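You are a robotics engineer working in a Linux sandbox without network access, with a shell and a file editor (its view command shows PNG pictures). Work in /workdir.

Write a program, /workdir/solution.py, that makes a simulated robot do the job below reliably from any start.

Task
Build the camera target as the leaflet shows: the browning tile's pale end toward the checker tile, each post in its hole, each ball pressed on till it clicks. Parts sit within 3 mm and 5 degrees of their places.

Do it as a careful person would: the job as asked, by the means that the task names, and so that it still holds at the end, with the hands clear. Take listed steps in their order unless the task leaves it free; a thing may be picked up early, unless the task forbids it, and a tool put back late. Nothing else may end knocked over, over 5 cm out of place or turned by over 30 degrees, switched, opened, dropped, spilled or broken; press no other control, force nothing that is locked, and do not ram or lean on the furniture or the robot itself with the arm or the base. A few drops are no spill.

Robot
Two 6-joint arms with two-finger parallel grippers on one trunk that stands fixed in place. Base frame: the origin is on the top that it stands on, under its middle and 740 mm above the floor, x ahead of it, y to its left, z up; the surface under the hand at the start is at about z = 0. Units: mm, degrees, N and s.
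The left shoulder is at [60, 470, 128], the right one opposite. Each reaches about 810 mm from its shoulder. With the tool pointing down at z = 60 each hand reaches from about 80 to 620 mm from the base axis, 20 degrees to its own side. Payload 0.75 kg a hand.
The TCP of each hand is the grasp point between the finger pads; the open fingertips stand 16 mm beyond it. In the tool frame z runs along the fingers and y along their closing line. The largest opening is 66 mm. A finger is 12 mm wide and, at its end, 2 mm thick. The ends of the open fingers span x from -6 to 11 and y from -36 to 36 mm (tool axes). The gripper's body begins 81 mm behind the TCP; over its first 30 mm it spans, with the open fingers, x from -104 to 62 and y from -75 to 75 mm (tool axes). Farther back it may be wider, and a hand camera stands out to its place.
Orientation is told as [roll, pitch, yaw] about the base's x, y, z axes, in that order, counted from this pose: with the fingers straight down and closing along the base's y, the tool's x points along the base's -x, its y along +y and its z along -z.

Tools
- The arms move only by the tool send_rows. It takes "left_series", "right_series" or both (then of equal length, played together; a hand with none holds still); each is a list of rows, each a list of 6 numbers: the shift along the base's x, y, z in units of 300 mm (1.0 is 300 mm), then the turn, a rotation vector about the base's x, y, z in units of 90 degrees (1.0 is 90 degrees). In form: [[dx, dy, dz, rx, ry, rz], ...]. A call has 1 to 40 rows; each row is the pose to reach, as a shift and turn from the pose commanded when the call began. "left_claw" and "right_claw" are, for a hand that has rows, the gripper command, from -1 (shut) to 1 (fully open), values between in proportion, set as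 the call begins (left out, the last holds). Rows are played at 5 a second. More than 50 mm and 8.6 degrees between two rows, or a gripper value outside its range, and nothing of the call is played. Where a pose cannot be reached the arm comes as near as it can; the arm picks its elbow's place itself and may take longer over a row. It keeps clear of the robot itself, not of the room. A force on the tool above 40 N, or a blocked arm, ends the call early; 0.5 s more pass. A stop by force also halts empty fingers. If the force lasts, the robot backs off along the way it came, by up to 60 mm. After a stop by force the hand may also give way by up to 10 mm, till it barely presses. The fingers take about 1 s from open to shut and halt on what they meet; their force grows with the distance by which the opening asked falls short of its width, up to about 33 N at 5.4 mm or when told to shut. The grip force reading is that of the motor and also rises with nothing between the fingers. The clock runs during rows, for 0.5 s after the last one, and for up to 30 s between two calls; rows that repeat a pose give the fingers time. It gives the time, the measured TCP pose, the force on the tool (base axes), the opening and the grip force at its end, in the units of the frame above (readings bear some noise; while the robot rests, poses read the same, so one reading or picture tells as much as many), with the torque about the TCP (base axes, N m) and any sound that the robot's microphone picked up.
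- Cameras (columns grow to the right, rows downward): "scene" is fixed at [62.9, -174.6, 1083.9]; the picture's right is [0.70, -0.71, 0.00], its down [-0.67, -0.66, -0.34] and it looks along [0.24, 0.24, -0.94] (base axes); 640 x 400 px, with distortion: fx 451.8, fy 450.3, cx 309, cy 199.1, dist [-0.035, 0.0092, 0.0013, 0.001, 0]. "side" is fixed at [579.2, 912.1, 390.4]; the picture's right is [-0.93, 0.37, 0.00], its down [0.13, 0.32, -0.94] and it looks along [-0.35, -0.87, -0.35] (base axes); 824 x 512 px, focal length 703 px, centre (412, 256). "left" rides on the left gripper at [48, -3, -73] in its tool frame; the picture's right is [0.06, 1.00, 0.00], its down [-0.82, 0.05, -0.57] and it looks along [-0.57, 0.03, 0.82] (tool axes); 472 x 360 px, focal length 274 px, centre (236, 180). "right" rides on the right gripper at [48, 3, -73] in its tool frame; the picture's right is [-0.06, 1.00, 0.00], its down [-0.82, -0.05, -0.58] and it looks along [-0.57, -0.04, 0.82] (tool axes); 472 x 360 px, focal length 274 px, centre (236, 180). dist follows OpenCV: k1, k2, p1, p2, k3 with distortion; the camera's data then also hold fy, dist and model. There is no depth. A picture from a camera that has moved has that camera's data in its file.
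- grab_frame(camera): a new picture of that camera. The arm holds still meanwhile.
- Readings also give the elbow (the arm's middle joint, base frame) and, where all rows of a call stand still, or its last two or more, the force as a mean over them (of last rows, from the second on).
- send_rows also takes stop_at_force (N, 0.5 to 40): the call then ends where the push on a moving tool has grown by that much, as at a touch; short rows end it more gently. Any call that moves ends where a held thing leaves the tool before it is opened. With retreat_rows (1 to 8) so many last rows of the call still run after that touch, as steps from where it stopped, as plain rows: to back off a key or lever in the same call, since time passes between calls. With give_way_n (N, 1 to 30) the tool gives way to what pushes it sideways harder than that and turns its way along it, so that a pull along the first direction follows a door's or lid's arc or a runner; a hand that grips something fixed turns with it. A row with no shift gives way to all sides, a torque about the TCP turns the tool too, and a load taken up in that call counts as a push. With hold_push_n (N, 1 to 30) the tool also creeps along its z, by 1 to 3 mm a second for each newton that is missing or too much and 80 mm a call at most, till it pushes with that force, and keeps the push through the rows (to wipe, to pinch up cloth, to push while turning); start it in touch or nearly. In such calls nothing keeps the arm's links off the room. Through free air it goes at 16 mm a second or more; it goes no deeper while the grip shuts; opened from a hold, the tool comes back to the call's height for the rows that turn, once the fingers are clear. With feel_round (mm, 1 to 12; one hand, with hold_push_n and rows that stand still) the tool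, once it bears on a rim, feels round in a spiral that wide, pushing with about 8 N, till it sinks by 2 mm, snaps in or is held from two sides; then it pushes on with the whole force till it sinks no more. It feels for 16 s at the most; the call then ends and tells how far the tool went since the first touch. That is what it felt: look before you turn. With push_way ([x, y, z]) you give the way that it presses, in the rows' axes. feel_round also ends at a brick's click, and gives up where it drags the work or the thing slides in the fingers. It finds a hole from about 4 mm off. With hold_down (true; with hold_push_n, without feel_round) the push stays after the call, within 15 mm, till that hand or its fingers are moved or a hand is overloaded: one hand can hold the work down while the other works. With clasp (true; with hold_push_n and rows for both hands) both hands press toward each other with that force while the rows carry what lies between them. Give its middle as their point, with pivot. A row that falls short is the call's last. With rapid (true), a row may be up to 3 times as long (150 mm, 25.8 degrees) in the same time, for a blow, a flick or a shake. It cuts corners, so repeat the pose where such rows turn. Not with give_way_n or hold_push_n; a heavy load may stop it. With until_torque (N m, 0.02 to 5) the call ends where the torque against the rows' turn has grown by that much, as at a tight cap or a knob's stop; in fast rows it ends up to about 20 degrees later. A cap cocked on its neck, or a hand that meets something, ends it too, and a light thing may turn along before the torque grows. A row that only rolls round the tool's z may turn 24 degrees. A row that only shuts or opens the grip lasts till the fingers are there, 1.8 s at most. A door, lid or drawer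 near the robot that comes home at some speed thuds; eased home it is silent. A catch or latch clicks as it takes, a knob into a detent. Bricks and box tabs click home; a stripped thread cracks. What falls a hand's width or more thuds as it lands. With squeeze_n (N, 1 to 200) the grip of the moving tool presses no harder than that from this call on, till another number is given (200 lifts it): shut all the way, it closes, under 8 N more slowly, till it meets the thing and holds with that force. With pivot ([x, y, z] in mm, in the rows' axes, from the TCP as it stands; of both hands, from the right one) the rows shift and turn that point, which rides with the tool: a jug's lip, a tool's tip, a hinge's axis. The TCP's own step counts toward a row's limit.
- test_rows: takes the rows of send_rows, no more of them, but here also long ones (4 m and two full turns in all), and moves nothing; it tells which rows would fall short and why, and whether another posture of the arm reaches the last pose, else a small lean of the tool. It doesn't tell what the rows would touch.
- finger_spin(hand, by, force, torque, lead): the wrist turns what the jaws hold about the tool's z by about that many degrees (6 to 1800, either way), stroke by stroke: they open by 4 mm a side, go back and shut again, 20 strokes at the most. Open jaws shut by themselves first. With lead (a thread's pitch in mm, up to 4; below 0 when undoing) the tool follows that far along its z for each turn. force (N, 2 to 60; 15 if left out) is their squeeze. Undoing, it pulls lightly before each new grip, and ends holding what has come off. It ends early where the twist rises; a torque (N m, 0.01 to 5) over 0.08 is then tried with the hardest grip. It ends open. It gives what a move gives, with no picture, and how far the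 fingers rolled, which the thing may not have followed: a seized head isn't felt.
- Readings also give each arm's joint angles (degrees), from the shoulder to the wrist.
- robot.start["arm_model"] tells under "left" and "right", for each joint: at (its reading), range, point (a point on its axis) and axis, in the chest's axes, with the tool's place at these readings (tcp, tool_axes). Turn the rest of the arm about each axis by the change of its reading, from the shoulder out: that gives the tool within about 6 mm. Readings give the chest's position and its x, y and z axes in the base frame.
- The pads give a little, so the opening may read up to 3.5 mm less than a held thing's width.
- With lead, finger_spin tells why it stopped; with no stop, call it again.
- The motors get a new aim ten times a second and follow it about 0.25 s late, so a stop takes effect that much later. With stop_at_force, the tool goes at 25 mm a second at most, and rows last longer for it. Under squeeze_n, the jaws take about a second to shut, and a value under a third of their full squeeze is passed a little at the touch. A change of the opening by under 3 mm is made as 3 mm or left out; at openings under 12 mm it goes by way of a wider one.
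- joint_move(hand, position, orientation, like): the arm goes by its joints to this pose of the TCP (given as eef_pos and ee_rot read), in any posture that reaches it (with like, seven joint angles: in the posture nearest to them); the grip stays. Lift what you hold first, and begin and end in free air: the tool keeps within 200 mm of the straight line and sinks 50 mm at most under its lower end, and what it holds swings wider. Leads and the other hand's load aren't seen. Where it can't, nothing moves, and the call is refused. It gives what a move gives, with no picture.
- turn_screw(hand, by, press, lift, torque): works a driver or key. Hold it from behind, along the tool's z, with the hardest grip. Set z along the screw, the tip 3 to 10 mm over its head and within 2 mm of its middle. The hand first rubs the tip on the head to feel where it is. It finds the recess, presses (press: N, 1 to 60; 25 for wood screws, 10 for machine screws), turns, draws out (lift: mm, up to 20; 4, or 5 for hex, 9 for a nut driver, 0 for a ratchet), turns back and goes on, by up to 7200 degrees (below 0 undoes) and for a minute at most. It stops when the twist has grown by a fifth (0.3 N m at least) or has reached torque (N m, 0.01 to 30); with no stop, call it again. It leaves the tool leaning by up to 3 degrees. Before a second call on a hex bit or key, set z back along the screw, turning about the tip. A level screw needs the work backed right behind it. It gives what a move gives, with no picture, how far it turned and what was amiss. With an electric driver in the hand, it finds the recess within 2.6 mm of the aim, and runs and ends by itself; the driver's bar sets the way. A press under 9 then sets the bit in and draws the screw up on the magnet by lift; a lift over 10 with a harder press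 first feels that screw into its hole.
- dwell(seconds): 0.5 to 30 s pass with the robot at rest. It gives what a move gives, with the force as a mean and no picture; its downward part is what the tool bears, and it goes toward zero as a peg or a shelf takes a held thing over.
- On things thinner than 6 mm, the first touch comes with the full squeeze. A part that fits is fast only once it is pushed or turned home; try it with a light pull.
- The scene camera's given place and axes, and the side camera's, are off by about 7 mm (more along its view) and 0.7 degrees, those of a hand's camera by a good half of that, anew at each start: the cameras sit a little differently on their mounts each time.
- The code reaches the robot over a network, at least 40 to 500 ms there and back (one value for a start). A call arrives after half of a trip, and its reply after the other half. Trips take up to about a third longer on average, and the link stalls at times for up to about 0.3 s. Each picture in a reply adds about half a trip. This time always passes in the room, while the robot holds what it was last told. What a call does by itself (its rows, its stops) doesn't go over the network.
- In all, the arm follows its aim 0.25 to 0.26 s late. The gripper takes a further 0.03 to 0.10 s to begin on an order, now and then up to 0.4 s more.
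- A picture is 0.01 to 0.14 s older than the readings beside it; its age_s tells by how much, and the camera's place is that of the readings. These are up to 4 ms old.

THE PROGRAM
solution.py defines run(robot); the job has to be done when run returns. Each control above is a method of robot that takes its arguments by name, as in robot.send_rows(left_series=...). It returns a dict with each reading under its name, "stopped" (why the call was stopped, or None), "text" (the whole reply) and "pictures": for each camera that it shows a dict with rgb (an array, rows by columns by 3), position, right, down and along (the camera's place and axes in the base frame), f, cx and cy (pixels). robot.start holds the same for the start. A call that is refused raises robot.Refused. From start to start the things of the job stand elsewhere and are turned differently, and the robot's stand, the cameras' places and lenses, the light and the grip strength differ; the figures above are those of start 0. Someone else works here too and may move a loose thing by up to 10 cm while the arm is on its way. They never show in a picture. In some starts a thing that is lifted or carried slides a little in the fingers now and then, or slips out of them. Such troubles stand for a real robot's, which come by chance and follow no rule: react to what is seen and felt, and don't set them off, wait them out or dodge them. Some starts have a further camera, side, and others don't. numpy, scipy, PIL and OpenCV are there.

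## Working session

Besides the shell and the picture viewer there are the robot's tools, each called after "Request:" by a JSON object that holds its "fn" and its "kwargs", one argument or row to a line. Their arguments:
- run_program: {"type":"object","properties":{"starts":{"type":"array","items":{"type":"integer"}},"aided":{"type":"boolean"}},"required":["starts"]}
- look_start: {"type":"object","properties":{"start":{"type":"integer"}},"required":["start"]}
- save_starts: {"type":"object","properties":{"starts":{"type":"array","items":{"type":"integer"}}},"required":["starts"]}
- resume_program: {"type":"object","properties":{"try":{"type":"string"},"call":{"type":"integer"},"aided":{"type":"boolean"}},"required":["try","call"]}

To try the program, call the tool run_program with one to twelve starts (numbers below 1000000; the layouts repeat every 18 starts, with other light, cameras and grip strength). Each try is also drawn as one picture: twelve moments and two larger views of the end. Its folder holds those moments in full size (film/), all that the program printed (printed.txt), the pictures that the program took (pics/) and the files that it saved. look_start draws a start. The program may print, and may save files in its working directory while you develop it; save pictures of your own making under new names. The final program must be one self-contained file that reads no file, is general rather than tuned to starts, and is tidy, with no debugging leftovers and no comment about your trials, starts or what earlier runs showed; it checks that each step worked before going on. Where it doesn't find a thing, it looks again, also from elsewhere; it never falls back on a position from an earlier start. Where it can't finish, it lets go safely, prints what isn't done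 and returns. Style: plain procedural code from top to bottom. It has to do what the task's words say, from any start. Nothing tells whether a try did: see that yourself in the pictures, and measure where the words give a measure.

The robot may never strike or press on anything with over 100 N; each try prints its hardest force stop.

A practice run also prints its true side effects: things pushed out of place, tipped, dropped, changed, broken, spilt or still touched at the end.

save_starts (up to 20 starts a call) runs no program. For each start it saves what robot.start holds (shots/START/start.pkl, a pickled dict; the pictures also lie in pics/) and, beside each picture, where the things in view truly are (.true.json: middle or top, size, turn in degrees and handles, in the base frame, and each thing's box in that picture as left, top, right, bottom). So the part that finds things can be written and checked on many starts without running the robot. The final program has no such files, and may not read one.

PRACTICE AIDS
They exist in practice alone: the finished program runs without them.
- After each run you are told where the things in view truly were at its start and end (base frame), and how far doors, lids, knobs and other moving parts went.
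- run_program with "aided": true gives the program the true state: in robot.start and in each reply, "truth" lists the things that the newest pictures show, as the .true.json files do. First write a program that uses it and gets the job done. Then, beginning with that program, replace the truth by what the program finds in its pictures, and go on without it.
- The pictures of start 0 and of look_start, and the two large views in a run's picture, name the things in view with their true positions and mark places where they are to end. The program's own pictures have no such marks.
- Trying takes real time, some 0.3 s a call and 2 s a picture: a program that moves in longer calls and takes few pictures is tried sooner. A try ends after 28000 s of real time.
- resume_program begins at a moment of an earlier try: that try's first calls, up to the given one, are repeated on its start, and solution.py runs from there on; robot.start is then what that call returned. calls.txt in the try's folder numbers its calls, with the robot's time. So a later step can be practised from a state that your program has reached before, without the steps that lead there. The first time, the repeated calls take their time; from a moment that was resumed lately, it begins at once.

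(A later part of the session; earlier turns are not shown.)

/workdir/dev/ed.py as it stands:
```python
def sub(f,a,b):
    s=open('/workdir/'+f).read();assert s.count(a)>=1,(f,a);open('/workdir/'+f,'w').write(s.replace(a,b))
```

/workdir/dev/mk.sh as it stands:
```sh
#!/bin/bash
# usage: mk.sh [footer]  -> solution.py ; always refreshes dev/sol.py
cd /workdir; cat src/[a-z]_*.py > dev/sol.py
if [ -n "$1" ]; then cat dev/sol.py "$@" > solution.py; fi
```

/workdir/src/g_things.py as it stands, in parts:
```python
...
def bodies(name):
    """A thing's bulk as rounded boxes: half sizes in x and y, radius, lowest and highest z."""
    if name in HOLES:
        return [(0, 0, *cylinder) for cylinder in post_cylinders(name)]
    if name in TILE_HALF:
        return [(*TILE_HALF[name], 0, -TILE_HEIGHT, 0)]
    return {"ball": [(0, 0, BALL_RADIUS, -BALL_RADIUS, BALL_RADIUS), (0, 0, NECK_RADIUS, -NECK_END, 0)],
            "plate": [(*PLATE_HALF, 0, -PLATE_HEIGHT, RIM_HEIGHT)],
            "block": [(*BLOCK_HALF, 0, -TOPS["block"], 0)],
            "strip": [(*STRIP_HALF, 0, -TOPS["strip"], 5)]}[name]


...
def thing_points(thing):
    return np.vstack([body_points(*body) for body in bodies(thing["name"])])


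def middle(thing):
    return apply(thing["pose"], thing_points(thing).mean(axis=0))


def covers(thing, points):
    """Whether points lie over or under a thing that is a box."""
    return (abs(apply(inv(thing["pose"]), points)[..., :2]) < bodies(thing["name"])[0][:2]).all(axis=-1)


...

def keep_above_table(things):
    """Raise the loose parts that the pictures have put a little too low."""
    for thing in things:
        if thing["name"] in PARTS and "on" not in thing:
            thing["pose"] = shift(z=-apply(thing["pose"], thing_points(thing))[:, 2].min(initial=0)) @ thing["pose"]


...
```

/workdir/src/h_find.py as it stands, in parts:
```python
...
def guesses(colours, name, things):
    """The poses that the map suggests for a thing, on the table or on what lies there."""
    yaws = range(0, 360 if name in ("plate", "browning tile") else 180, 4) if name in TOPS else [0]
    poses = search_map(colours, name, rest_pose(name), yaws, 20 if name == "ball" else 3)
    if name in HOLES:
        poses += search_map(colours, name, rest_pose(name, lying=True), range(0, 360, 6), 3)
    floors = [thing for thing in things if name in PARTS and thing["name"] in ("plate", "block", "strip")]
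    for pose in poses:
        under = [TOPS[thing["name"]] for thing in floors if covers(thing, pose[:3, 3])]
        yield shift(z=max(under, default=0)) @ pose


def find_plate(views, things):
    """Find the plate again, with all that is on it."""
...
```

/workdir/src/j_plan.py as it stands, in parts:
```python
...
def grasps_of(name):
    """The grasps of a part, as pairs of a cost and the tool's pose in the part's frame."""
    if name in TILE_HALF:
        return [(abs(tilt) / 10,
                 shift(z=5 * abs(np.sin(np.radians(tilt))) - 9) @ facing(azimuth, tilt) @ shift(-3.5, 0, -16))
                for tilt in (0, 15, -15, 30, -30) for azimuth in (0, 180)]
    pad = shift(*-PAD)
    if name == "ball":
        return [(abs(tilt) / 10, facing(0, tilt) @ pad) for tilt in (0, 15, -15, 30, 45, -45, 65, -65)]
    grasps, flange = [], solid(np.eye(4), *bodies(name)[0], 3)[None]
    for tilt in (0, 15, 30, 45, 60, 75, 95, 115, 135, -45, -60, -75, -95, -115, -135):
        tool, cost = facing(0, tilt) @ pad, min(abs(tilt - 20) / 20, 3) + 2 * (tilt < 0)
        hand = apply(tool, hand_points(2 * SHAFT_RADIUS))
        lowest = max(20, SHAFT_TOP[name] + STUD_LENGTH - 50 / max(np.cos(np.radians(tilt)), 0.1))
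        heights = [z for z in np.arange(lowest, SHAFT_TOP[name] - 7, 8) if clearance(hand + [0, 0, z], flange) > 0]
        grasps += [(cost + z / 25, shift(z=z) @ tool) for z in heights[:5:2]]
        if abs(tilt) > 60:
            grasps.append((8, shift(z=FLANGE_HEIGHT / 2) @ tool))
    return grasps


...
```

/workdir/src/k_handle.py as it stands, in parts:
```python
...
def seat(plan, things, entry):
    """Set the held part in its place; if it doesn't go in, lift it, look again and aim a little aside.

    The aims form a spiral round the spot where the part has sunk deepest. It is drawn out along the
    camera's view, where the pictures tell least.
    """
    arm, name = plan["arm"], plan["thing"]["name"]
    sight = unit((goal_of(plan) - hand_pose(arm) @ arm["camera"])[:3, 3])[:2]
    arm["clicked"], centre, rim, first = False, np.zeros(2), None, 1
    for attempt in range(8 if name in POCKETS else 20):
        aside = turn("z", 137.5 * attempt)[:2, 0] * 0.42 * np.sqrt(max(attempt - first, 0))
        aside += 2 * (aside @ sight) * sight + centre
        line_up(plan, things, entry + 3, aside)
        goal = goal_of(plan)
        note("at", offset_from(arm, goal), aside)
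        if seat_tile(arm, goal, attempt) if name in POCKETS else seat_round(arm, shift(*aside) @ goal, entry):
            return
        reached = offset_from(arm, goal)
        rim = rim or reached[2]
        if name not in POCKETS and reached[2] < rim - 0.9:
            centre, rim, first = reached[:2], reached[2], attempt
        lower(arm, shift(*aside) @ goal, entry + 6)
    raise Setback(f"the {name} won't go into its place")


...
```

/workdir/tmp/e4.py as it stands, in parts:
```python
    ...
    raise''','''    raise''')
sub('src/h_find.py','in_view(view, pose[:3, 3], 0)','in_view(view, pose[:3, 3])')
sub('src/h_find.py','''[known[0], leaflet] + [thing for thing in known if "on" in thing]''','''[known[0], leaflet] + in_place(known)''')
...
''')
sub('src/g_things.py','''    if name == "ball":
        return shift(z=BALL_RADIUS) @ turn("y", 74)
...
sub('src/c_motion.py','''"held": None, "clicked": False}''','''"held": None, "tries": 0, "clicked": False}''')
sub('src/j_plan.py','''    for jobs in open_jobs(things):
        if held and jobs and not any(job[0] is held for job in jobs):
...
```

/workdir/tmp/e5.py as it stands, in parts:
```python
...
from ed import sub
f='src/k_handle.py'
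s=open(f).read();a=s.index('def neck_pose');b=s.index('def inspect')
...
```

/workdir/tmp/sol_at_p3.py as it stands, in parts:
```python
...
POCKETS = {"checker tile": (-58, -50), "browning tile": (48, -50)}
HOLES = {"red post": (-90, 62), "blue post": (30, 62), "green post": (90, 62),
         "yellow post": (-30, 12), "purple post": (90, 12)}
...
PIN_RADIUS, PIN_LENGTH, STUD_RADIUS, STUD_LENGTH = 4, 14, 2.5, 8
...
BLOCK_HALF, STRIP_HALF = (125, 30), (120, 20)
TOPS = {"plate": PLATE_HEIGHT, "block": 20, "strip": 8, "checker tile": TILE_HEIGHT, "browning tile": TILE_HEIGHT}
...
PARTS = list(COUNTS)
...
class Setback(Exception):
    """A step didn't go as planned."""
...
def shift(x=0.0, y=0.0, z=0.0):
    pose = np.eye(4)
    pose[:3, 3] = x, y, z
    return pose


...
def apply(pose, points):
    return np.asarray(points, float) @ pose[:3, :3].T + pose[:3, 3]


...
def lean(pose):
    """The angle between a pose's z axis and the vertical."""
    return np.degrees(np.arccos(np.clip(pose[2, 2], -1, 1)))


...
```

View /workdir/tmp/a.png

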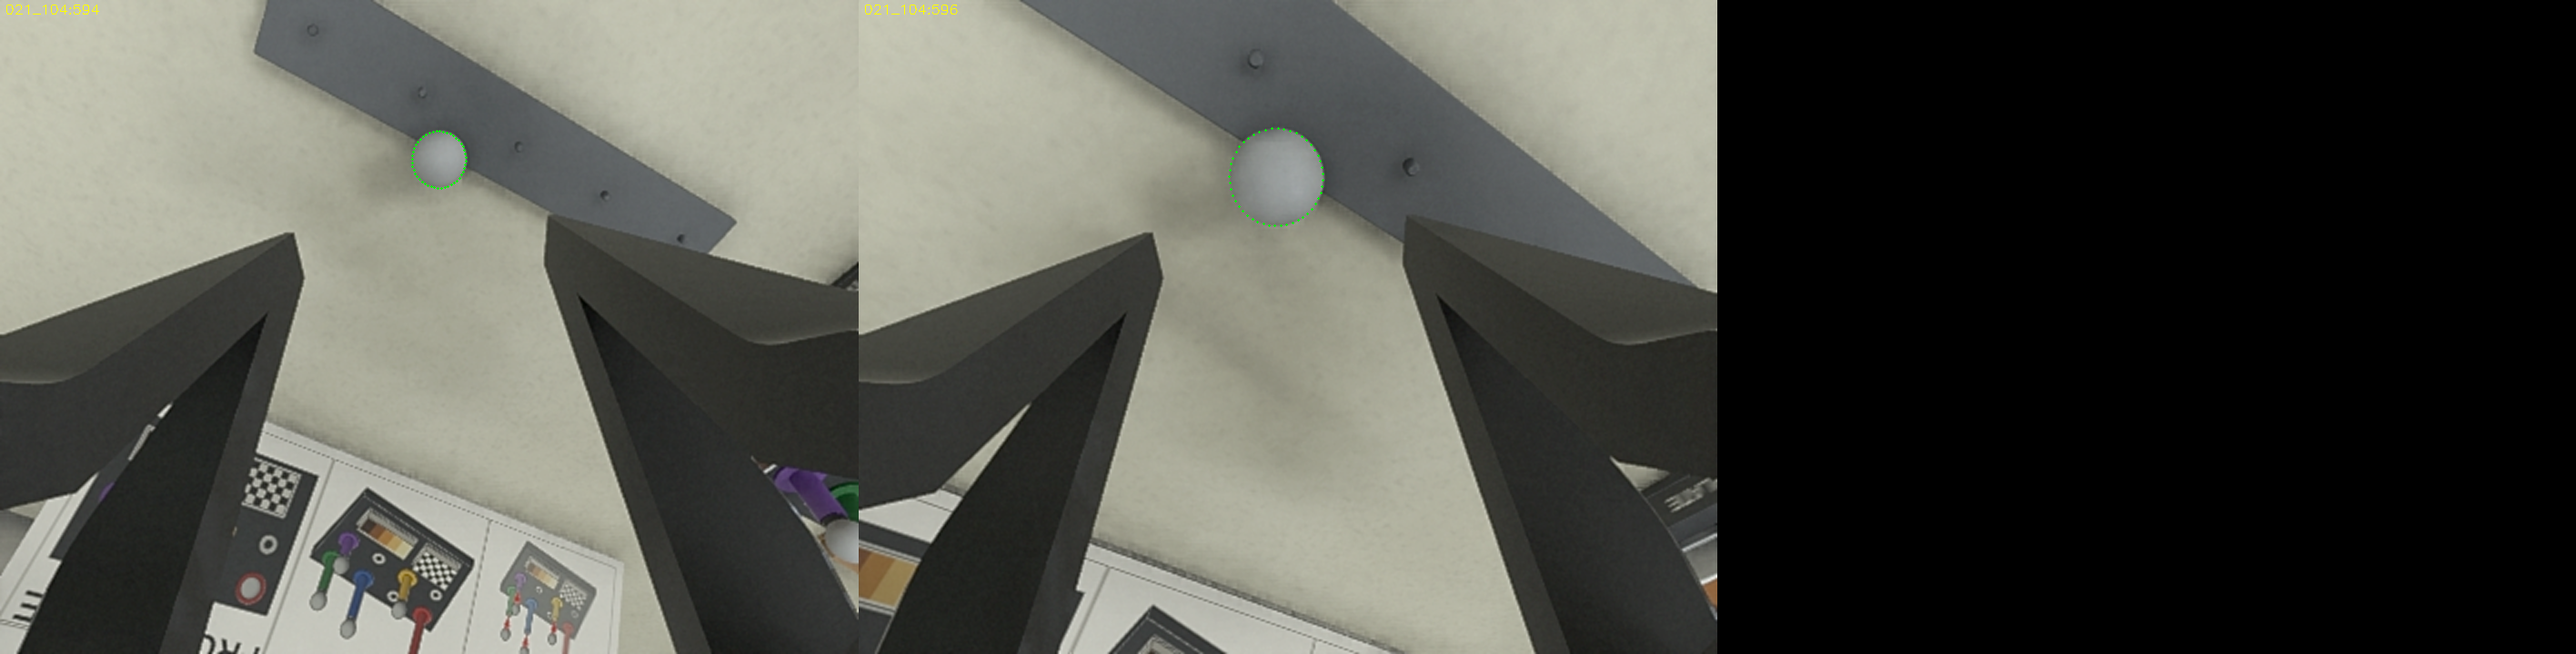

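```bash
cd /workdir; python - <<'EOF'
import sys;sys.path.insert(0,'dev')
from ed import sub
sub('src/g_things.py','''"strip": [(*STRIP_HALF, 0, -TOPS["strip"], 5)]}[name]''','''"strip": [(*STRIP_HALF, 0, -TOPS["strip"], 0), (STRIP_HALF[0] - 15, 3, 0, 0, 5)]}[name]''')
sub('src/g_things.py','''def keep_above_table(things):
    """Raise the loose parts that the pictures have put a little too low."""
    for thing in things:
        if thing["name"] in PARTS and "on" not in thing:
            thing["pose"] = shift(z=-apply(thing["pose"], thing_points(thing))[:, 2].min(initial=0)) @ thing["pose"]
''','''def floors_at(point, things):
    """The heights of the table and of what else could bear a part at a point."""
    return [0] + [TOPS[thing["name"]] for thing in things
                  if thing["name"] in ("plate", "block", "strip") and covers(thing, point)]


def keep_above_floor(things):
    """Raise the loose parts that the pictures have put a little into what bears them."""
    for thing in things:
        if thing["name"] in PARTS and "on" not in thing:
            lowest = apply(thing["pose"], thing_points(thing))[:, 2].min()
            rises = [floor - lowest for floor in floors_at(middle(thing), things) if floor - lowest < 6]
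            thing["pose"] = shift(z=max([0] + rises)) @ thing["pose"]
''')
sub('src/j_plan.py','keep_above_table(things)','keep_above_floor(things)')
sub('src/h_find.py','''    floors = [thing for thing in things if name in PARTS and thing["name"] in ("plate", "block", "strip")]
    for pose in poses:
        under = [TOPS[thing["name"]] for thing in floors if covers(thing, pose[:3, 3])]
        yield shift(z=max(under, default=0)) @ pose
''','''    for pose in poses:
        floor = max(floors_at(pose[:3, 3], things)) if name in PARTS else 0
        yield shift(z=floor) @ pose
        if name in HOLES and floor > PIN_LENGTH and lean(pose) < 1:
            yield shift(z=floor - PIN_LENGTH) @ pose  # with its pin in a hole
''')
sub('src/k_handle.py','''    The aims form a spiral round the spot where the part has sunk deepest. It is drawn out along the
    camera's view, where the pictures tell least.
    """
    arm, name = plan["arm"], plan["thing"]["name"]
''','''    The aims form a spiral round the spot where the part has sunk deepest. It is drawn out along the
    camera's view, where the pictures tell least. A ball can turn in the fingers unseen, so the first
    one for a post gets few attempts before it is gripped anew.
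    """
    arm, name = plan["arm"], plan["thing"]["name"]
    attempts = 8 if name in POCKETS else 4 if name == "ball" and not plan["on"].get("missed") else 16
''')
sub('src/k_handle.py','''    for attempt in range(8 if name in POCKETS else 20):''','''    for attempt in range(attempts):''')
sub('src/k_handle.py','''    raise Setback(f"the {name} won't go into its place")''','''    if name == "ball":
        plan["on"]["missed"], arm["tries"] = True, 2
    raise Setback(f"the {name} won't go into its place")''')
EOF
dev/mk.sh; python tmp/d10.py 021_104:550 020_98:593 | grep -E "lack|plan"; python tmp/p1.py 8 14 | cut -c1-250
```

```text
021_104:550 lacking []
  plan  ball->red post[r0 6 o48] none 1s
020_98:593 lacking []
  plan  ball->red post[r15 6 o48] none 1s
8  ch[r0 1] br[r0 2] pu[l15 3] ye[l15 2] gr[l15 3] bl[l15 3] re[l60 7] ba[r15 5] ba[r0 4] ba[r30 7] ba[r15 6] ba[r15 5] LEFT [] 5s
14  ch[r0 2] br[r0 1] pu[l15 2] ye[l15 2] gr[l0 3] bl[l15 3] re[l60 9] ba[r15 4] ba[l0 3] ba[r15 7] ba[r15 5] ba[r15 5] LEFT [] 5s
```

```bash
cd /workdir; python dev/final.py; dev/mk.sh dev/log.py dev/x6.py; cp -r src tmp/src_022; du -sh runs; df -h /workdir | tail -1
```

```text
unused top []
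unused in checker_outline {'eye'}
unused in browning_outline {'eye'}
unused in learn_camera {'eye'}
1579 lines
11G	runs
/dev/vda        252G   13G   69G  16% /
```

Request:
{"fn": "run_program", "kwargs": {
  "starts": [108,109,110,111,112,113,121,122,125,139,143,157],
  "aided": true
}}

```text
start 108: the program ran to its end; ended at 1070 s after 559 calls; force stops 0; side effects: none; picture: runs/022_start108/film.png
truly, at the start (base frame, mm): target plate middle [193.0, 174.0, 13.0], turned -83.0 degrees; checker tile middle [391.0, -56.0, 8.0], turned -75.0 degrees; browning tile middle [270.0, -347.0, 8.0], turned -6.0 degrees; red post middle [427.0, 349.0, 13.0], turned 160.0 degrees; blue post middle [493.0, 249.0, 51.0], turned -11.0 degrees; green post middle [452.0, 463.0, 44.0], turned 134.0 degrees; yellow post middle [345.0, 245.0, 36.0], turned -93.0 degrees; purple post middle [237.0, 428.0, 29.0], turned -48.0 degrees; marker ball middle [480.0, 113.0, 14.0], turned -42.0 degrees; marker ball middle [370.0, -215.0, 14.0], turned 179.0 degrees; marker ball middle [147.0, -117.0, 14.0], turned -173.0 degrees; marker ball middle [353.0, -310.0, 14.0], turned 15.0 degrees; marker ball middle [452.0, -172.0, 14.0], turned -124.0 degrees; peg strip middle [300.0, -150.0, 7.0], turned -90.0 degrees; leaflet middle [624.0, -110.0, 133.0], turned -90.0 degrees; post block middle [350.0, 430.0, 10.0], turned -90.0 degrees
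truly, at the end (base frame, mm): target plate middle [193.0, 174.0, 13.0], turned -83.0 degrees; checker tile middle [136.0, 226.0, 30.0], turned -83.0 degrees; browning tile middle [149.0, 121.0, 30.0], turned -83.0 degrees; red post middle [244.0, 271.0, 67.0], turned -18.0 degrees; blue post middle [258.0, 152.0, 59.0], turned -33.0 degrees; green post middle [265.0, 92.0, 52.0], turned 111.0 degrees; yellow post middle [202.0, 206.0, 44.0], turned -70.0 degrees; purple post middle [216.0, 86.0, 37.0], turned -102.0 degrees; marker ball middle [244.0, 271.0, 131.0], turned -51.0 degrees; marker ball middle [202.0, 206.0, 86.0], turned 173.0 degrees; marker ball middle [216.0, 86.0, 72.0], turned -167.0 degrees; marker ball middle [258.0, 152.0, 116.0], turned -68.0 degrees; marker ball middle [265.0, 92.0, 101.0], turned -103.0 degrees; post block middle [350.0, 430.0, 10.0], turned -90.0 degrees
Setback: the ball isn't where it was
  at 293
Setback: the ball isn't where it was
  at 347
The camera target is built.
cpu 233

start 109: the program ran to its end; ended at 830 s after 504 calls; force stops 0; side effects: none; picture: runs/022_start109/film.png
truly, at the start (base frame, mm): target plate middle [258.0, 114.0, 13.0], turned -92.0 degrees; checker tile middle [313.0, -131.0, 8.0], turned -123.0 degrees; browning tile middle [307.0, -286.0, 8.0], turned -78.0 degrees; red post middle [291.0, 617.0, 13.0], turned -75.0 degrees; blue post middle [406.0, 423.0, 51.0], turned 46.0 degrees; green post middle [146.0, 321.0, 12.0], turned -112.0 degrees; yellow post middle [78.0, 153.0, 36.0], turned -24.0 degrees; purple post middle [186.0, 393.0, 29.0], turned 98.0 degrees; marker ball middle [410.0, 142.0, 14.0], turned -152.0 degrees; marker ball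 middle [63.0, 83.0, 14.0], turned -46.0 degrees; marker ball middle [130.0, 77.0, 14.0], turned -121.0 degrees; marker ball middle [150.0, -260.0, 14.0], turned -86.0 degrees; marker ball middle [107.0, -183.0, 14.0], turned 71.0 degrees; peg strip middle [200.0, -150.0, 7.0], turned -90.0 degrees; leaflet middle [504.0, -132.0, 133.0], turned -91.0 degrees; post block middle [250.0, 430.0, 10.0], turned -90.0 degrees
truly, at the end (base frame, mm): target plate middle [258.0, 114.0, 13.0], turned -92.0 degrees; checker tile middle [209.0, 173.0, 30.0], turned -91.0 degrees; browning tile middle [207.0, 68.0, 30.0], turned -92.0 degrees; red post middle [322.0, 202.0, 67.0], turned -46.0 degrees; blue post middle [319.0, 82.0, 59.0], turned -14.0 degrees; green post middle [317.0, 23.0, 52.0], turned -92.0 degrees; yellow post middle [270.0, 143.0, 44.0], turned 35.0 degrees; purple post middle [267.0, 24.0, 37.0], turned 66.0 degrees; marker ball middle [319.0, 82.0, 116.0], turned -124.0 degrees; marker ball middle [267.0, 24.0, 72.0], turned -1.0 degrees; marker ball middle [322.0, 202.0, 131.0], turned -78.0 degrees; marker ball middle [317.0, 23.0, 101.0], turned 153.0 degrees; marker ball middle [270.0, 143.0, 86.0], turned -155.0 degrees; post block middle [250.0, 430.0, 10.0], turned -90.0 degrees
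The camera target is built.
cpu 191

start 110: the program ran to its end; ended at 864 s after 542 calls; force stops 0; side effects: none; picture: runs/022_start110/film.png
truly, at the start (base frame, mm): target plate middle [355.0, -49.0, 13.0], turned -93.0 degrees; checker tile middle [272.0, -534.0, 8.0], turned 104.0 degrees; browning tile middle [359.0, -435.0, 8.0], turned -73.0 degrees; red post middle [187.0, 348.0, 13.0], turned -1.0 degrees; blue post middle [372.0, 175.0, 51.0], turned 144.0 degrees; green post middle [168.0, 92.0, 44.0], turned 38.0 degrees; yellow post middle [398.0, 336.0, 36.0], turned -3.0 degrees; purple post middle [468.0, 216.0, 29.0], turned -126.0 degrees; marker ball middle [323.0, -333.0, 14.0], turned -45.0 degrees; marker ball middle [399.0, -327.0, 14.0], turned -117.0 degrees; marker ball middle [163.0, -8.0, 14.0], turned 151.0 degrees; marker ball middle [374.0, -241.0, 14.0], turned 140.0 degrees; marker ball middle [142.0, -246.0, 14.0], turned 83.0 degrees; post block middle [300.0, 230.0, 10.0], turned -90.0 degrees; leaflet middle [563.0, -332.0, 133.0], turned -91.0 degrees; peg strip middle [250.0, -350.0, 7.0], turned -90.0 degrees
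truly, at the end (base frame, mm): target plate middle [355.0, -49.0, 13.0], turned -93.0 degrees; checker tile middle [309.0, 11.0, 30.0], turned -93.0 degrees; browning tile middle [303.0, -94.0, 30.0], turned -93.0 degrees; red post middle [422.0, 37.0, 67.0], turned -19.0 degrees; blue post middle [415.0, -82.0, 59.0], turned 34.0 degrees; green post middle [412.0, -142.0, 52.0], turned -51.0 degrees; yellow post middle [369.0, -19.0, 44.0], turned -34.0 degrees; purple post middle [363.0, -140.0, 37.0], turned -83.0 degrees; marker ball middle [422.0, 37.0, 131.0], turned -123.0 degrees; marker ball middle [415.0, -82.0, 116.0], turned -119.0 degrees; marker ball middle [412.0, -142.0, 101.0], turned 114.0 degrees; marker ball middle [369.0, -19.0, 86.0], turned 153.0 degrees; marker ball middle [363.0, -140.0, 72.0], turned 50.0 degrees; peg strip middle [250.0, -350.0, 7.0], turned -90.0 degrees; leaflet middle [563.0, -332.0, 133.0], turned -91.0 degrees; post block middle [300.0, 230.0, 10.0], turned -90.0 degrees
STOP 104 stopped in row 4 (right hand): the held thing left the tool; the commanded pose is now the measured one
Setback: the right arm stopped: stopped in row 4 (right hand): the held thing left the tool; the commanded pose is now the measured one
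  at 104
The camera target is built.
cpu 203

start 111: the program ran to its end; ended at 836 s after 510 calls; force stops 0; side effects: none; picture: runs/022_start111/film.png
truly, at the start (base frame, mm): target plate middle [354.0, 4.0, 13.0], turned -91.0 degrees; checker tile middle [455.0, -232.0, 8.0], turned -174.0 degrees; browning tile middle [202.0, -174.0, 8.0], turned -107.0 degrees; red post middle [423.0, 224.0, 13.0], turned 7.0 degrees; blue post middle [521.0, 274.0, 51.0], turned 63.0 degrees; green post middle [451.0, 330.0, 44.0], turned 71.0 degrees; yellow post middle [212.0, -24.0, 36.0], turned 120.0 degrees; purple post middle [542.0, 140.0, 29.0], turned -137.0 degrees; marker ball middle [173.0, 50.0, 14.0], turned -70.0 degrees; marker ball middle [304.0, -494.0, 14.0], turned -86.0 degrees; marker ball middle [516.0, 23.0, 14.0], turned 50.0 degrees; marker ball middle [369.0, -238.0, 14.0], turned -30.0 degrees; marker ball middle [371.0, -378.0, 14.0], turned 175.0 degrees; peg strip middle [300.0, -300.0, 7.0], turned -90.0 degrees; leaflet middle [625.0, -274.0, 133.0], turned -89.0 degrees; post block middle [350.0, 280.0, 10.0], turned -90.0 degrees
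truly, at the end (base frame, mm): target plate middle [354.0, 4.0, 13.0], turned -91.0 degrees; checker tile middle [305.0, 64.0, 30.0], turned -91.0 degrees; browning tile middle [303.0, -43.0, 30.0], turned -91.0 degrees; red post middle [417.0, 93.0, 67.0], turned -32.0 degrees; blue post middle [415.0, -27.0, 59.0], turned 32.0 degrees; green post middle [414.0, -86.0, 52.0], turned 131.0 degrees; yellow post middle [366.0, 35.0, 44.0], turned 165.0 degrees; purple post middle [364.0, -86.0, 37.0], turned -165.0 degrees; marker ball middle [366.0, 35.0, 86.0], turned -112.0 degrees; marker ball middle [417.0, 93.0, 131.0], turned -177.0 degrees; marker ball middle [415.0, -27.0, 116.0], turned 49.0 degrees; marker ball middle [364.0, -86.0, 72.0], turned -16.0 degrees; marker ball middle [414.0, -86.0, 101.0], turned -155.0 degrees; peg strip middle [300.0, -300.0, 7.0], turned -90.0 degrees; post block middle [350.0, 280.0, 10.0], turned -90.0 degrees
Setback: the ball isn't where it was
  at 264
The camera target is built.
cpu 208

start 112: the program ran to its end; ended at 786 s after 468 calls; force stops 0; side effects: none; picture: runs/022_start112/film.png
truly, at the start (base frame, mm): target plate middle [355.0, 1.0, 13.0], turned -91.0 degrees; checker tile middle [339.0, -239.0, 8.0], turned 159.0 degrees; browning tile middle [377.0, -364.0, 8.0], turned -126.0 degrees; red post middle [408.0, 413.0, 13.0], turned -132.0 degrees; blue post middle [162.0, 36.0, 51.0], turned -143.0 degrees; green post middle [486.0, 25.0, 44.0], turned 18.0 degrees; yellow post middle [494.0, 287.0, 36.0], turned 106.0 degrees; purple post middle [398.0, 202.0, 29.0], turned 22.0 degrees; marker ball middle [212.0, -495.0, 14.0], turned 94.0 degrees; marker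 ball middle [249.0, -402.0, 22.0], turned -17.0 degrees; marker ball middle [175.0, -70.0, 14.0], turned 154.0 degrees; marker ball middle [308.0, -150.0, 14.0], turned -85.0 degrees; marker ball middle [76.0, -264.0, 14.0], turned -73.0 degrees; post block middle [300.0, 280.0, 10.0], turned -90.0 degrees; peg strip middle [247.0, -337.0, 7.0], turned -88.0 degrees; leaflet middle [565.0, -307.0, 133.0], turned -91.0 degrees
truly, at the end (base frame, mm): target plate middle [355.0, 1.0, 13.0], turned -91.0 degrees; checker tile middle [306.0, 59.0, 30.0], turned 89.0 degrees; browning tile middle [305.0, -46.0, 30.0], turned -91.0 degrees; red post middle [418.0, 90.0, 67.0], turned -10.0 degrees; blue post middle [417.0, -30.0, 59.0], turned -156.0 degrees; green post middle [416.0, -90.0, 52.0], turned 51.0 degrees; yellow post middle [368.0, 30.0, 44.0], turned 79.0 degrees; purple post middle [366.0, -89.0, 37.0], turned -97.0 degrees; marker ball middle [418.0, 90.0, 131.0], turned 18.0 degrees; marker ball middle [366.0, -89.0, 72.0], turned -21.0 degrees; marker ball middle [368.0, 30.0, 86.0], turned -177.0 degrees; marker ball middle [417.0, -30.0, 116.0], turned -85.0 degrees; marker ball middle [416.0, -90.0, 101.0], turned -118.0 degrees; peg strip middle [247.0, -337.0, 7.0], turned -88.0 degrees; post block middle [300.0, 280.0, 10.0], turned -90.0 degrees; leaflet middle [565.0, -307.0, 133.0], turned -91.0 degrees
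The camera target is built.
cpu 164

start 113: the program ran to its end; ended at 831 s after 546 calls; force stops 0; side effects: none; picture: runs/022_start113/film.png
truly, at the start (base frame, mm): target plate middle [250.0, 90.0, 13.0], turned 69.0 degrees; checker tile middle [453.0, -145.0, 8.0], turned 79.0 degrees; browning tile middle [392.0, -339.0, 8.0], turned -165.0 degrees; red post middle [181.0, 295.0, 13.0], turned 29.0 degrees; blue post middle [338.0, 578.0, 51.0], turned 139.0 degrees; green post middle [530.0, 184.0, 44.0], turned 119.0 degrees; yellow post middle [555.0, 353.0, 36.0], turned -16.0 degrees; purple post middle [471.0, 309.0, 29.0], turned -40.0 degrees; marker ball middle [161.0, -367.0, 14.0], turned -170.0 degrees; marker ball middle [442.0, -31.0, 14.0], turned -17.0 degrees; marker ball middle [240.0, -143.0, 14.0], turned -143.0 degrees; marker ball middle [76.0, -127.0, 14.0], turned -112.0 degrees; marker ball middle [349.0, -128.0, 14.0], turned -59.0 degrees; peg strip middle [300.0, -200.0, 7.0], turned -90.0 degrees; post block middle [350.0, 380.0, 10.0], turned -90.0 degrees; leaflet middle [620.0, -184.0, 133.0], turned -92.0 degrees
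truly, at the end (base frame, mm): target plate middle [251.0, 90.0, 13.0], turned 69.0 degrees; checker tile middle [276.0, 18.0, 30.0], turned 69.0 degrees; browning tile middle [314.0, 117.0, 30.0], turned 69.0 degrees; red post middle [160.0, 28.0, 67.0], turned 55.0 degrees; blue post middle [204.0, 140.0, 59.0], turned 34.0 degrees; green post middle [226.0, 196.0, 52.0], turned 98.0 degrees; yellow post middle [229.0, 66.0, 44.0], turned -67.0 degrees; purple post middle [272.0, 178.0, 37.0], turned -75.0 degrees; marker ball middle [229.0, 66.0, 86.0], turned 4.0 degrees; marker ball middle [160.0, 28.0, 131.0], turned 21.0 degrees; marker ball middle [226.0, 196.0, 101.0], turned -120.0 degrees; marker ball middle [272.0, 178.0, 72.0], turned -73.0 degrees; marker ball middle [204.0, 140.0, 116.0], turned -156.0 degrees; post block middle [350.0, 380.0, 10.0], turned -90.0 degrees; peg strip middle [300.0, -200.0, 7.0], turned -90.0 degrees
Setback: the browning tile isn't where it was
  at 103
The camera target is built.
cpu 192

start 121: the program ran to its end; ended at 786 s after 502 calls; force stops 0; side effects: none; picture: runs/022_start121/film.png
truly, at the start (base frame, mm): target plate middle [311.0, -6.0, 13.0], turned -88.0 degrees; checker tile middle [169.0, -191.0, 8.0], turned -60.0 degrees; browning tile middle [234.0, -517.0, 8.0], turned -133.0 degrees; red post middle [474.0, 62.0, 13.0], turned -42.0 degrees; blue post middle [442.0, 270.0, 51.0], turned 130.0 degrees; green post middle [265.0, 484.0, 44.0], turned 108.0 degrees; yellow post middle [124.0, 244.0, 36.0], turned 76.0 degrees; purple post middle [196.0, 401.0, 13.0], turned -72.0 degrees; marker ball middle [153.0, -98.0, 14.0], turned -34.0 degrees; marker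 ball middle [328.0, -172.0, 14.0], turned 126.0 degrees; marker ball middle [162.0, -302.0, 14.0], turned 153.0 degrees; marker ball middle [323.0, -269.0, 14.0], turned -38.0 degrees; marker ball middle [375.0, -196.0, 14.0], turned -28.0 degrees; post block middle [297.0, 294.0, 10.0], turned -86.0 degrees; peg strip middle [250.0, -300.0, 7.0], turned -90.0 degrees; leaflet middle [556.0, -267.0, 133.0], turned -93.0 degrees
truly, at the end (base frame, mm): target plate middle [311.0, -6.0, 13.0], turned -88.0 degrees; checker tile middle [258.0, 50.0, 30.0], turned -88.0 degrees; browning tile middle [263.0, -56.0, 30.0], turned -88.0 degrees; red post middle [370.0, 86.0, 67.0], turned -43.0 degrees; blue post middle [374.0, -34.0, 59.0], turned 102.0 degrees; green post middle [377.0, -93.0, 52.0], turned 167.0 degrees; yellow post middle [321.0, 24.0, 44.0], turned 93.0 degrees; purple post middle [326.0, -96.0, 37.0], turned 32.0 degrees; marker ball middle [326.0, -96.0, 72.0], turned -61.0 degrees; marker ball middle [370.0, 86.0, 131.0], turned 54.0 degrees; marker ball middle [321.0, 24.0, 86.0], turned 5.0 degrees; marker ball middle [377.0, -93.0, 101.0], turned -22.0 degrees; marker ball middle [374.0, -34.0, 116.0], turned 55.0 degrees; post block middle [297.0, 294.0, 10.0], turned -86.0 degrees; peg strip middle [250.0, -300.0, 7.0], turned -90.0 degrees; leaflet middle [556.0, -267.0, 133.0], turned -93.0 degrees
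The camera target is built.
cpu 175

start 122: the program ran to its end; ended at 742 s after 479 calls; force stops 0; side effects: none; picture: runs/022_start122/film.png
truly, at the start (base frame, mm): target plate middle [196.0, 12.0, 13.0], turned 4.0 degrees; checker tile middle [389.0, -105.0, 8.0], turned 149.0 degrees; browning tile middle [368.0, -256.0, 8.0], turned -127.0 degrees; red post middle [432.0, 359.0, 13.0], turned -168.0 degrees; blue post middle [165.0, 196.0, 51.0], turned 7.0 degrees; green post middle [362.0, 297.0, 44.0], turned -156.0 degrees; yellow post middle [446.0, 176.0, 36.0], turned 12.0 degrees; purple post middle [422.0, 98.0, 29.0], turned -148.0 degrees; marker ball middle [219.0, -446.0, 14.0], turned -72.0 degrees; marker ball middle [390.0, 33.0, 14.0], turned 118.0 degrees; marker ball middle [258.0, -297.0, 22.0], turned -104.0 degrees; marker ball middle [101.0, -209.0, 14.0], turned -28.0 degrees; marker ball middle [150.0, -365.0, 14.0], turned -88.0 degrees; post block middle [300.0, 280.0, 10.0], turned -90.0 degrees; leaflet middle [559.0, -158.0, 133.0], turned -86.0 degrees; peg strip middle [235.0, -268.0, 7.0], turned -82.0 degrees
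truly, at the end (base frame, mm): target plate middle [196.0, 12.0, 13.0], turned 4.0 degrees; checker tile middle [142.0, -42.0, 30.0], turned 4.0 degrees; browning tile middle [247.0, -34.0, 30.0], turned 4.0 degrees; red post middle [102.0, 68.0, 67.0], turned -26.0 degrees; blue post middle [221.0, 76.0, 59.0], turned 15.0 degrees; green post middle [282.0, 80.0, 52.0], turned 163.0 degrees; yellow post middle [165.0, 22.0, 44.0], turned -30.0 degrees; purple post middle [285.0, 30.0, 37.0], turned 175.0 degrees; marker ball middle [102.0, 68.0, 131.0], turned 157.0 degrees; marker ball middle [221.0, 76.0, 116.0], turned -164.0 degrees; marker ball middle [285.0, 30.0, 72.0], turned -55.0 degrees; marker ball middle [165.0, 22.0, 86.0], turned -25.0 degrees; marker ball middle [282.0, 80.0, 101.0], turned 137.0 degrees; post block middle [300.0, 280.0, 10.0], turned -90.0 degrees; peg strip middle [235.0, -268.0, 7.0], turned -82.0 degrees
The camera target is built.
cpu 167

start 125: the program ran to its end; ended at 801 s after 487 calls; force stops 0; side effects: none; picture: runs/022_start125/film.png
truly, at the start (base frame, mm): target plate middle [376.0, -34.0, 13.0], turned -95.0 degrees; checker tile middle [346.0, -498.0, 8.0], turned -129.0 degrees; browning tile middle [422.0, -280.0, 8.0], turned -85.0 degrees; red post middle [197.0, 56.0, 13.0], turned -143.0 degrees; blue post middle [563.0, 172.0, 51.0], turned -60.0 degrees; green post middle [137.0, 169.0, 44.0], turned -2.0 degrees; yellow post middle [591.0, 53.0, 36.0], turned 170.0 degrees; purple post middle [468.0, 267.0, 29.0], turned 107.0 degrees; marker ball middle [240.0, -34.0, 14.0], turned 132.0 degrees; marker ball middle [171.0, -373.0, 14.0], turned -101.0 degrees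; marker ball middle [456.0, -198.0, 14.0], turned -94.0 degrees; marker ball middle [191.0, -71.0, 14.0], turned 144.0 degrees; marker ball middle [228.0, -217.0, 14.0], turned 144.0 degrees; peg strip middle [300.0, -300.0, 7.0], turned -90.0 degrees; post block middle [350.0, 280.0, 10.0], turned -90.0 degrees; leaflet middle [608.0, -293.0, 133.0], turned -95.0 degrees
truly, at the end (base frame, mm): target plate middle [376.0, -34.0, 13.0], turned -95.0 degrees; checker tile middle [331.0, 28.0, 30.0], turned -95.0 degrees; browning tile middle [322.0, -77.0, 30.0], turned -95.0 degrees; red post middle [445.0, 51.0, 67.0], turned -75.0 degrees; blue post middle [435.0, -69.0, 59.0], turned -85.0 degrees; green post middle [430.0, -129.0, 52.0], turned 11.0 degrees; yellow post middle [391.0, -5.0, 44.0], turned 145.0 degrees; purple post middle [381.0, -124.0, 37.0], turned 151.0 degrees; marker ball middle [445.0, 51.0, 131.0], turned 159.0 degrees; marker ball middle [391.0, -5.0, 86.0], turned 119.0 degrees; marker ball middle [435.0, -69.0, 116.0], turned -98.0 degrees; marker ball middle [430.0, -129.0, 101.0], turned 111.0 degrees; marker ball middle [381.0, -124.0, 72.0], turned 123.0 degrees; peg strip middle [300.0, -300.0, 7.0], turned -90.0 degrees; post block middle [350.0, 280.0, 10.0], turned -90.0 degrees; leaflet middle [608.0, -293.0, 133.0], turned -95.0 degrees
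The camera target is built.
cpu 173

start 139: the program ran to its end; ended at 1041 s after 542 calls; force stops 0; side effects: none; picture: runs/022_start139/film.png
truly, at the start (base frame, mm): target plate middle [311.0, -6.0, 13.0], turned -88.0 degrees; checker tile middle [169.0, -191.0, 8.0], turned -60.0 degrees; browning tile middle [234.0, -517.0, 8.0], turned -133.0 degrees; red post middle [474.0, 62.0, 13.0], turned -42.0 degrees; blue post middle [442.0, 270.0, 51.0], turned 130.0 degrees; green post middle [265.0, 484.0, 44.0], turned 108.0 degrees; yellow post middle [124.0, 244.0, 36.0], turned 76.0 degrees; purple post middle [196.0, 401.0, 13.0], turned -72.0 degrees; marker ball middle [153.0, -98.0, 14.0], turned -34.0 degrees; marker ball middle [328.0, -172.0, 14.0], turned 126.0 degrees; marker ball middle [162.0, -302.0, 14.0], turned 153.0 degrees; marker ball middle [323.0, -269.0, 14.0], turned -38.0 degrees; marker ball middle [375.0, -196.0, 14.0], turned -28.0 degrees; post block middle [297.0, 294.0, 10.0], turned -86.0 degrees; peg strip middle [250.0, -300.0, 7.0], turned -90.0 degrees; leaflet middle [556.0, -267.0, 133.0], turned -93.0 degrees
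truly, at the end (base frame, mm): target plate middle [311.0, -6.0, 13.0], turned -88.0 degrees; checker tile middle [259.0, 49.0, 30.0], turned -88.0 degrees; browning tile middle [263.0, -56.0, 30.0], turned -88.0 degrees; red post middle [370.0, 86.0, 67.0], turned -42.0 degrees; blue post middle [374.0, -34.0, 59.0], turned 110.0 degrees; green post middle [376.0, -94.0, 52.0], turned 154.0 degrees; yellow post middle [322.0, 24.0, 44.0], turned 79.0 degrees; purple post middle [326.0, -95.0, 37.0], turned 32.0 degrees; marker ball middle [326.0, -95.0, 72.0], turned -62.0 degrees; marker ball middle [374.0, -34.0, 116.0], turned 68.0 degrees; marker ball middle [322.0, 24.0, 86.0], turned -11.0 degrees; marker ball middle [370.0, 86.0, 131.0], turned -126.0 degrees; marker ball middle [376.0, -94.0, 101.0], turned 19.0 degrees; post block middle [297.0, 294.0, 10.0], turned -86.0 degrees; peg strip middle [250.0, -300.0, 7.0], turned -90.0 degrees; leaflet middle [556.0, -267.0, 133.0], turned -93.0 degrees
Setback: the ball isn't where it was
  at 323
The camera target is built.
cpu 225

start 143: the program ran to its end; ended at 861 s after 555 calls; force stops 0; side effects: none; picture: runs/022_start143/film.png
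truly, at the start (base frame, mm): target plate middle [376.0, -34.0, 13.0], turned -95.0 degrees; checker tile middle [346.0, -498.0, 8.0], turned -129.0 degrees; browning tile middle [422.0, -280.0, 8.0], turned -85.0 degrees; red post middle [197.0, 56.0, 13.0], turned -143.0 degrees; blue post middle [563.0, 172.0, 51.0], turned -60.0 degrees; green post middle [137.0, 169.0, 44.0], turned -2.0 degrees; yellow post middle [591.0, 53.0, 36.0], turned 170.0 degrees; purple post middle [468.0, 267.0, 29.0], turned 107.0 degrees; marker ball middle [240.0, -34.0, 14.0], turned 132.0 degrees; marker ball middle [171.0, -373.0, 14.0], turned -101.0 degrees; marker ball middle [456.0, -198.0, 14.0], turned -94.0 degrees; marker ball middle [191.0, -71.0, 14.0], turned 144.0 degrees; marker ball middle [228.0, -217.0, 14.0], turned 144.0 degrees; peg strip middle [300.0, -300.0, 7.0], turned -90.0 degrees; leaflet middle [608.0, -293.0, 133.0], turned -95.0 degrees; post block middle [350.0, 280.0, 10.0], turned -90.0 degrees
truly, at the end (base frame, mm): target plate middle [376.0, -34.0, 13.0], turned -95.0 degrees; checker tile middle [331.0, 28.0, 30.0], turned -95.0 degrees; browning tile middle [322.0, -77.0, 30.0], turned -95.0 degrees; red post middle [445.0, 50.0, 67.0], turned -72.0 degrees; blue post middle [436.0, -69.0, 59.0], turned -95.0 degrees; green post middle [430.0, -129.0, 52.0], turned 13.0 degrees; yellow post middle [390.0, -5.0, 44.0], turned 159.0 degrees; purple post middle [381.0, -124.0, 37.0], turned 161.0 degrees; marker ball middle [430.0, -129.0, 101.0], turned 97.0 degrees; marker ball middle [390.0, -5.0, 86.0], turned 119.0 degrees; marker ball middle [445.0, 50.0, 131.0], turned -126.0 degrees; marker ball middle [381.0, -124.0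, 72.0], turned 113.0 degrees; marker ball middle [436.0, -69.0, 116.0], turned -87.0 degrees; peg strip middle [300.0, -300.0, 7.0], turned -90.0 degrees; post block middle [350.0, 280.0, 10.0], turned -90.0 degrees; leaflet middle [608.0, -293.0, 133.0], turned -95.0 degrees
STOP 111 stopped in row 4 (right hand): the held thing left the tool; the commanded pose is now the measured one
Setback: the right arm stopped: stopped in row 4 (right hand): the held thing left the tool; the commanded pose is now the measured one
  at 111
The camera target is built.
cpu 205

start 157: the program ran to its end; ended at 968 s after 538 calls; force stops 0; side effects: none; picture: runs/022_start157/film.png
truly, at the start (base frame, mm): target plate middle [311.0, -6.0, 13.0], turned -88.0 degrees; checker tile middle [169.0, -191.0, 8.0], turned -60.0 degrees; browning tile middle [234.0, -517.0, 8.0], turned -133.0 degrees; red post middle [474.0, 62.0, 13.0], turned -42.0 degrees; blue post middle [442.0, 270.0, 51.0], turned 130.0 degrees; green post middle [265.0, 484.0, 44.0], turned 108.0 degrees; yellow post middle [124.0, 244.0, 36.0], turned 76.0 degrees; purple post middle [196.0, 401.0, 13.0], turned -72.0 degrees; marker ball middle [153.0, -98.0, 14.0], turned -34.0 degrees; marker ball middle [328.0, -172.0, 14.0], turned 126.0 degrees; marker ball middle [162.0, -302.0, 14.0], turned 153.0 degrees; marker ball middle [323.0, -269.0, 14.0], turned -38.0 degrees; marker ball middle [375.0, -196.0, 14.0], turned -28.0 degrees; post block middle [297.0, 294.0, 10.0], turned -86.0 degrees; peg strip middle [250.0, -300.0, 7.0], turned -90.0 degrees; leaflet middle [556.0, -267.0, 133.0], turned -93.0 degrees
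truly, at the end (base frame, mm): target plate middle [311.0, -6.0, 13.0], turned -88.0 degrees; checker tile middle [258.0, 50.0, 30.0], turned -88.0 degrees; browning tile middle [263.0, -56.0, 30.0], turned -88.0 degrees; red post middle [369.0, 86.0, 67.0], turned -46.0 degrees; blue post middle [374.0, -34.0, 59.0], turned 99.0 degrees; green post middle [376.0, -94.0, 52.0], turned 153.0 degrees; yellow post middle [322.0, 24.0, 44.0], turned 93.0 degrees; purple post middle [326.0, -96.0, 37.0], turned 33.0 degrees; marker ball middle [322.0, 24.0, 86.0], turned -2.0 degrees; marker ball middle [326.0, -96.0, 72.0], turned 173.0 degrees; marker ball middle [376.0, -94.0, 101.0], turned 140.0 degrees; marker ball middle [374.0, -34.0, 116.0], turned -22.0 degrees; marker ball middle [369.0, 86.0, 131.0], turned -116.0 degrees; post block middle [297.0, 294.0, 10.0], turned -86.0 degrees; peg strip middle [250.0, -300.0, 7.0], turned -90.0 degrees; leaflet middle [556.0, -267.0, 133.0], turned -93.0 degrees
Setback: the ball isn't where it was
  at 412
The camera target is built.
cpu 225
```

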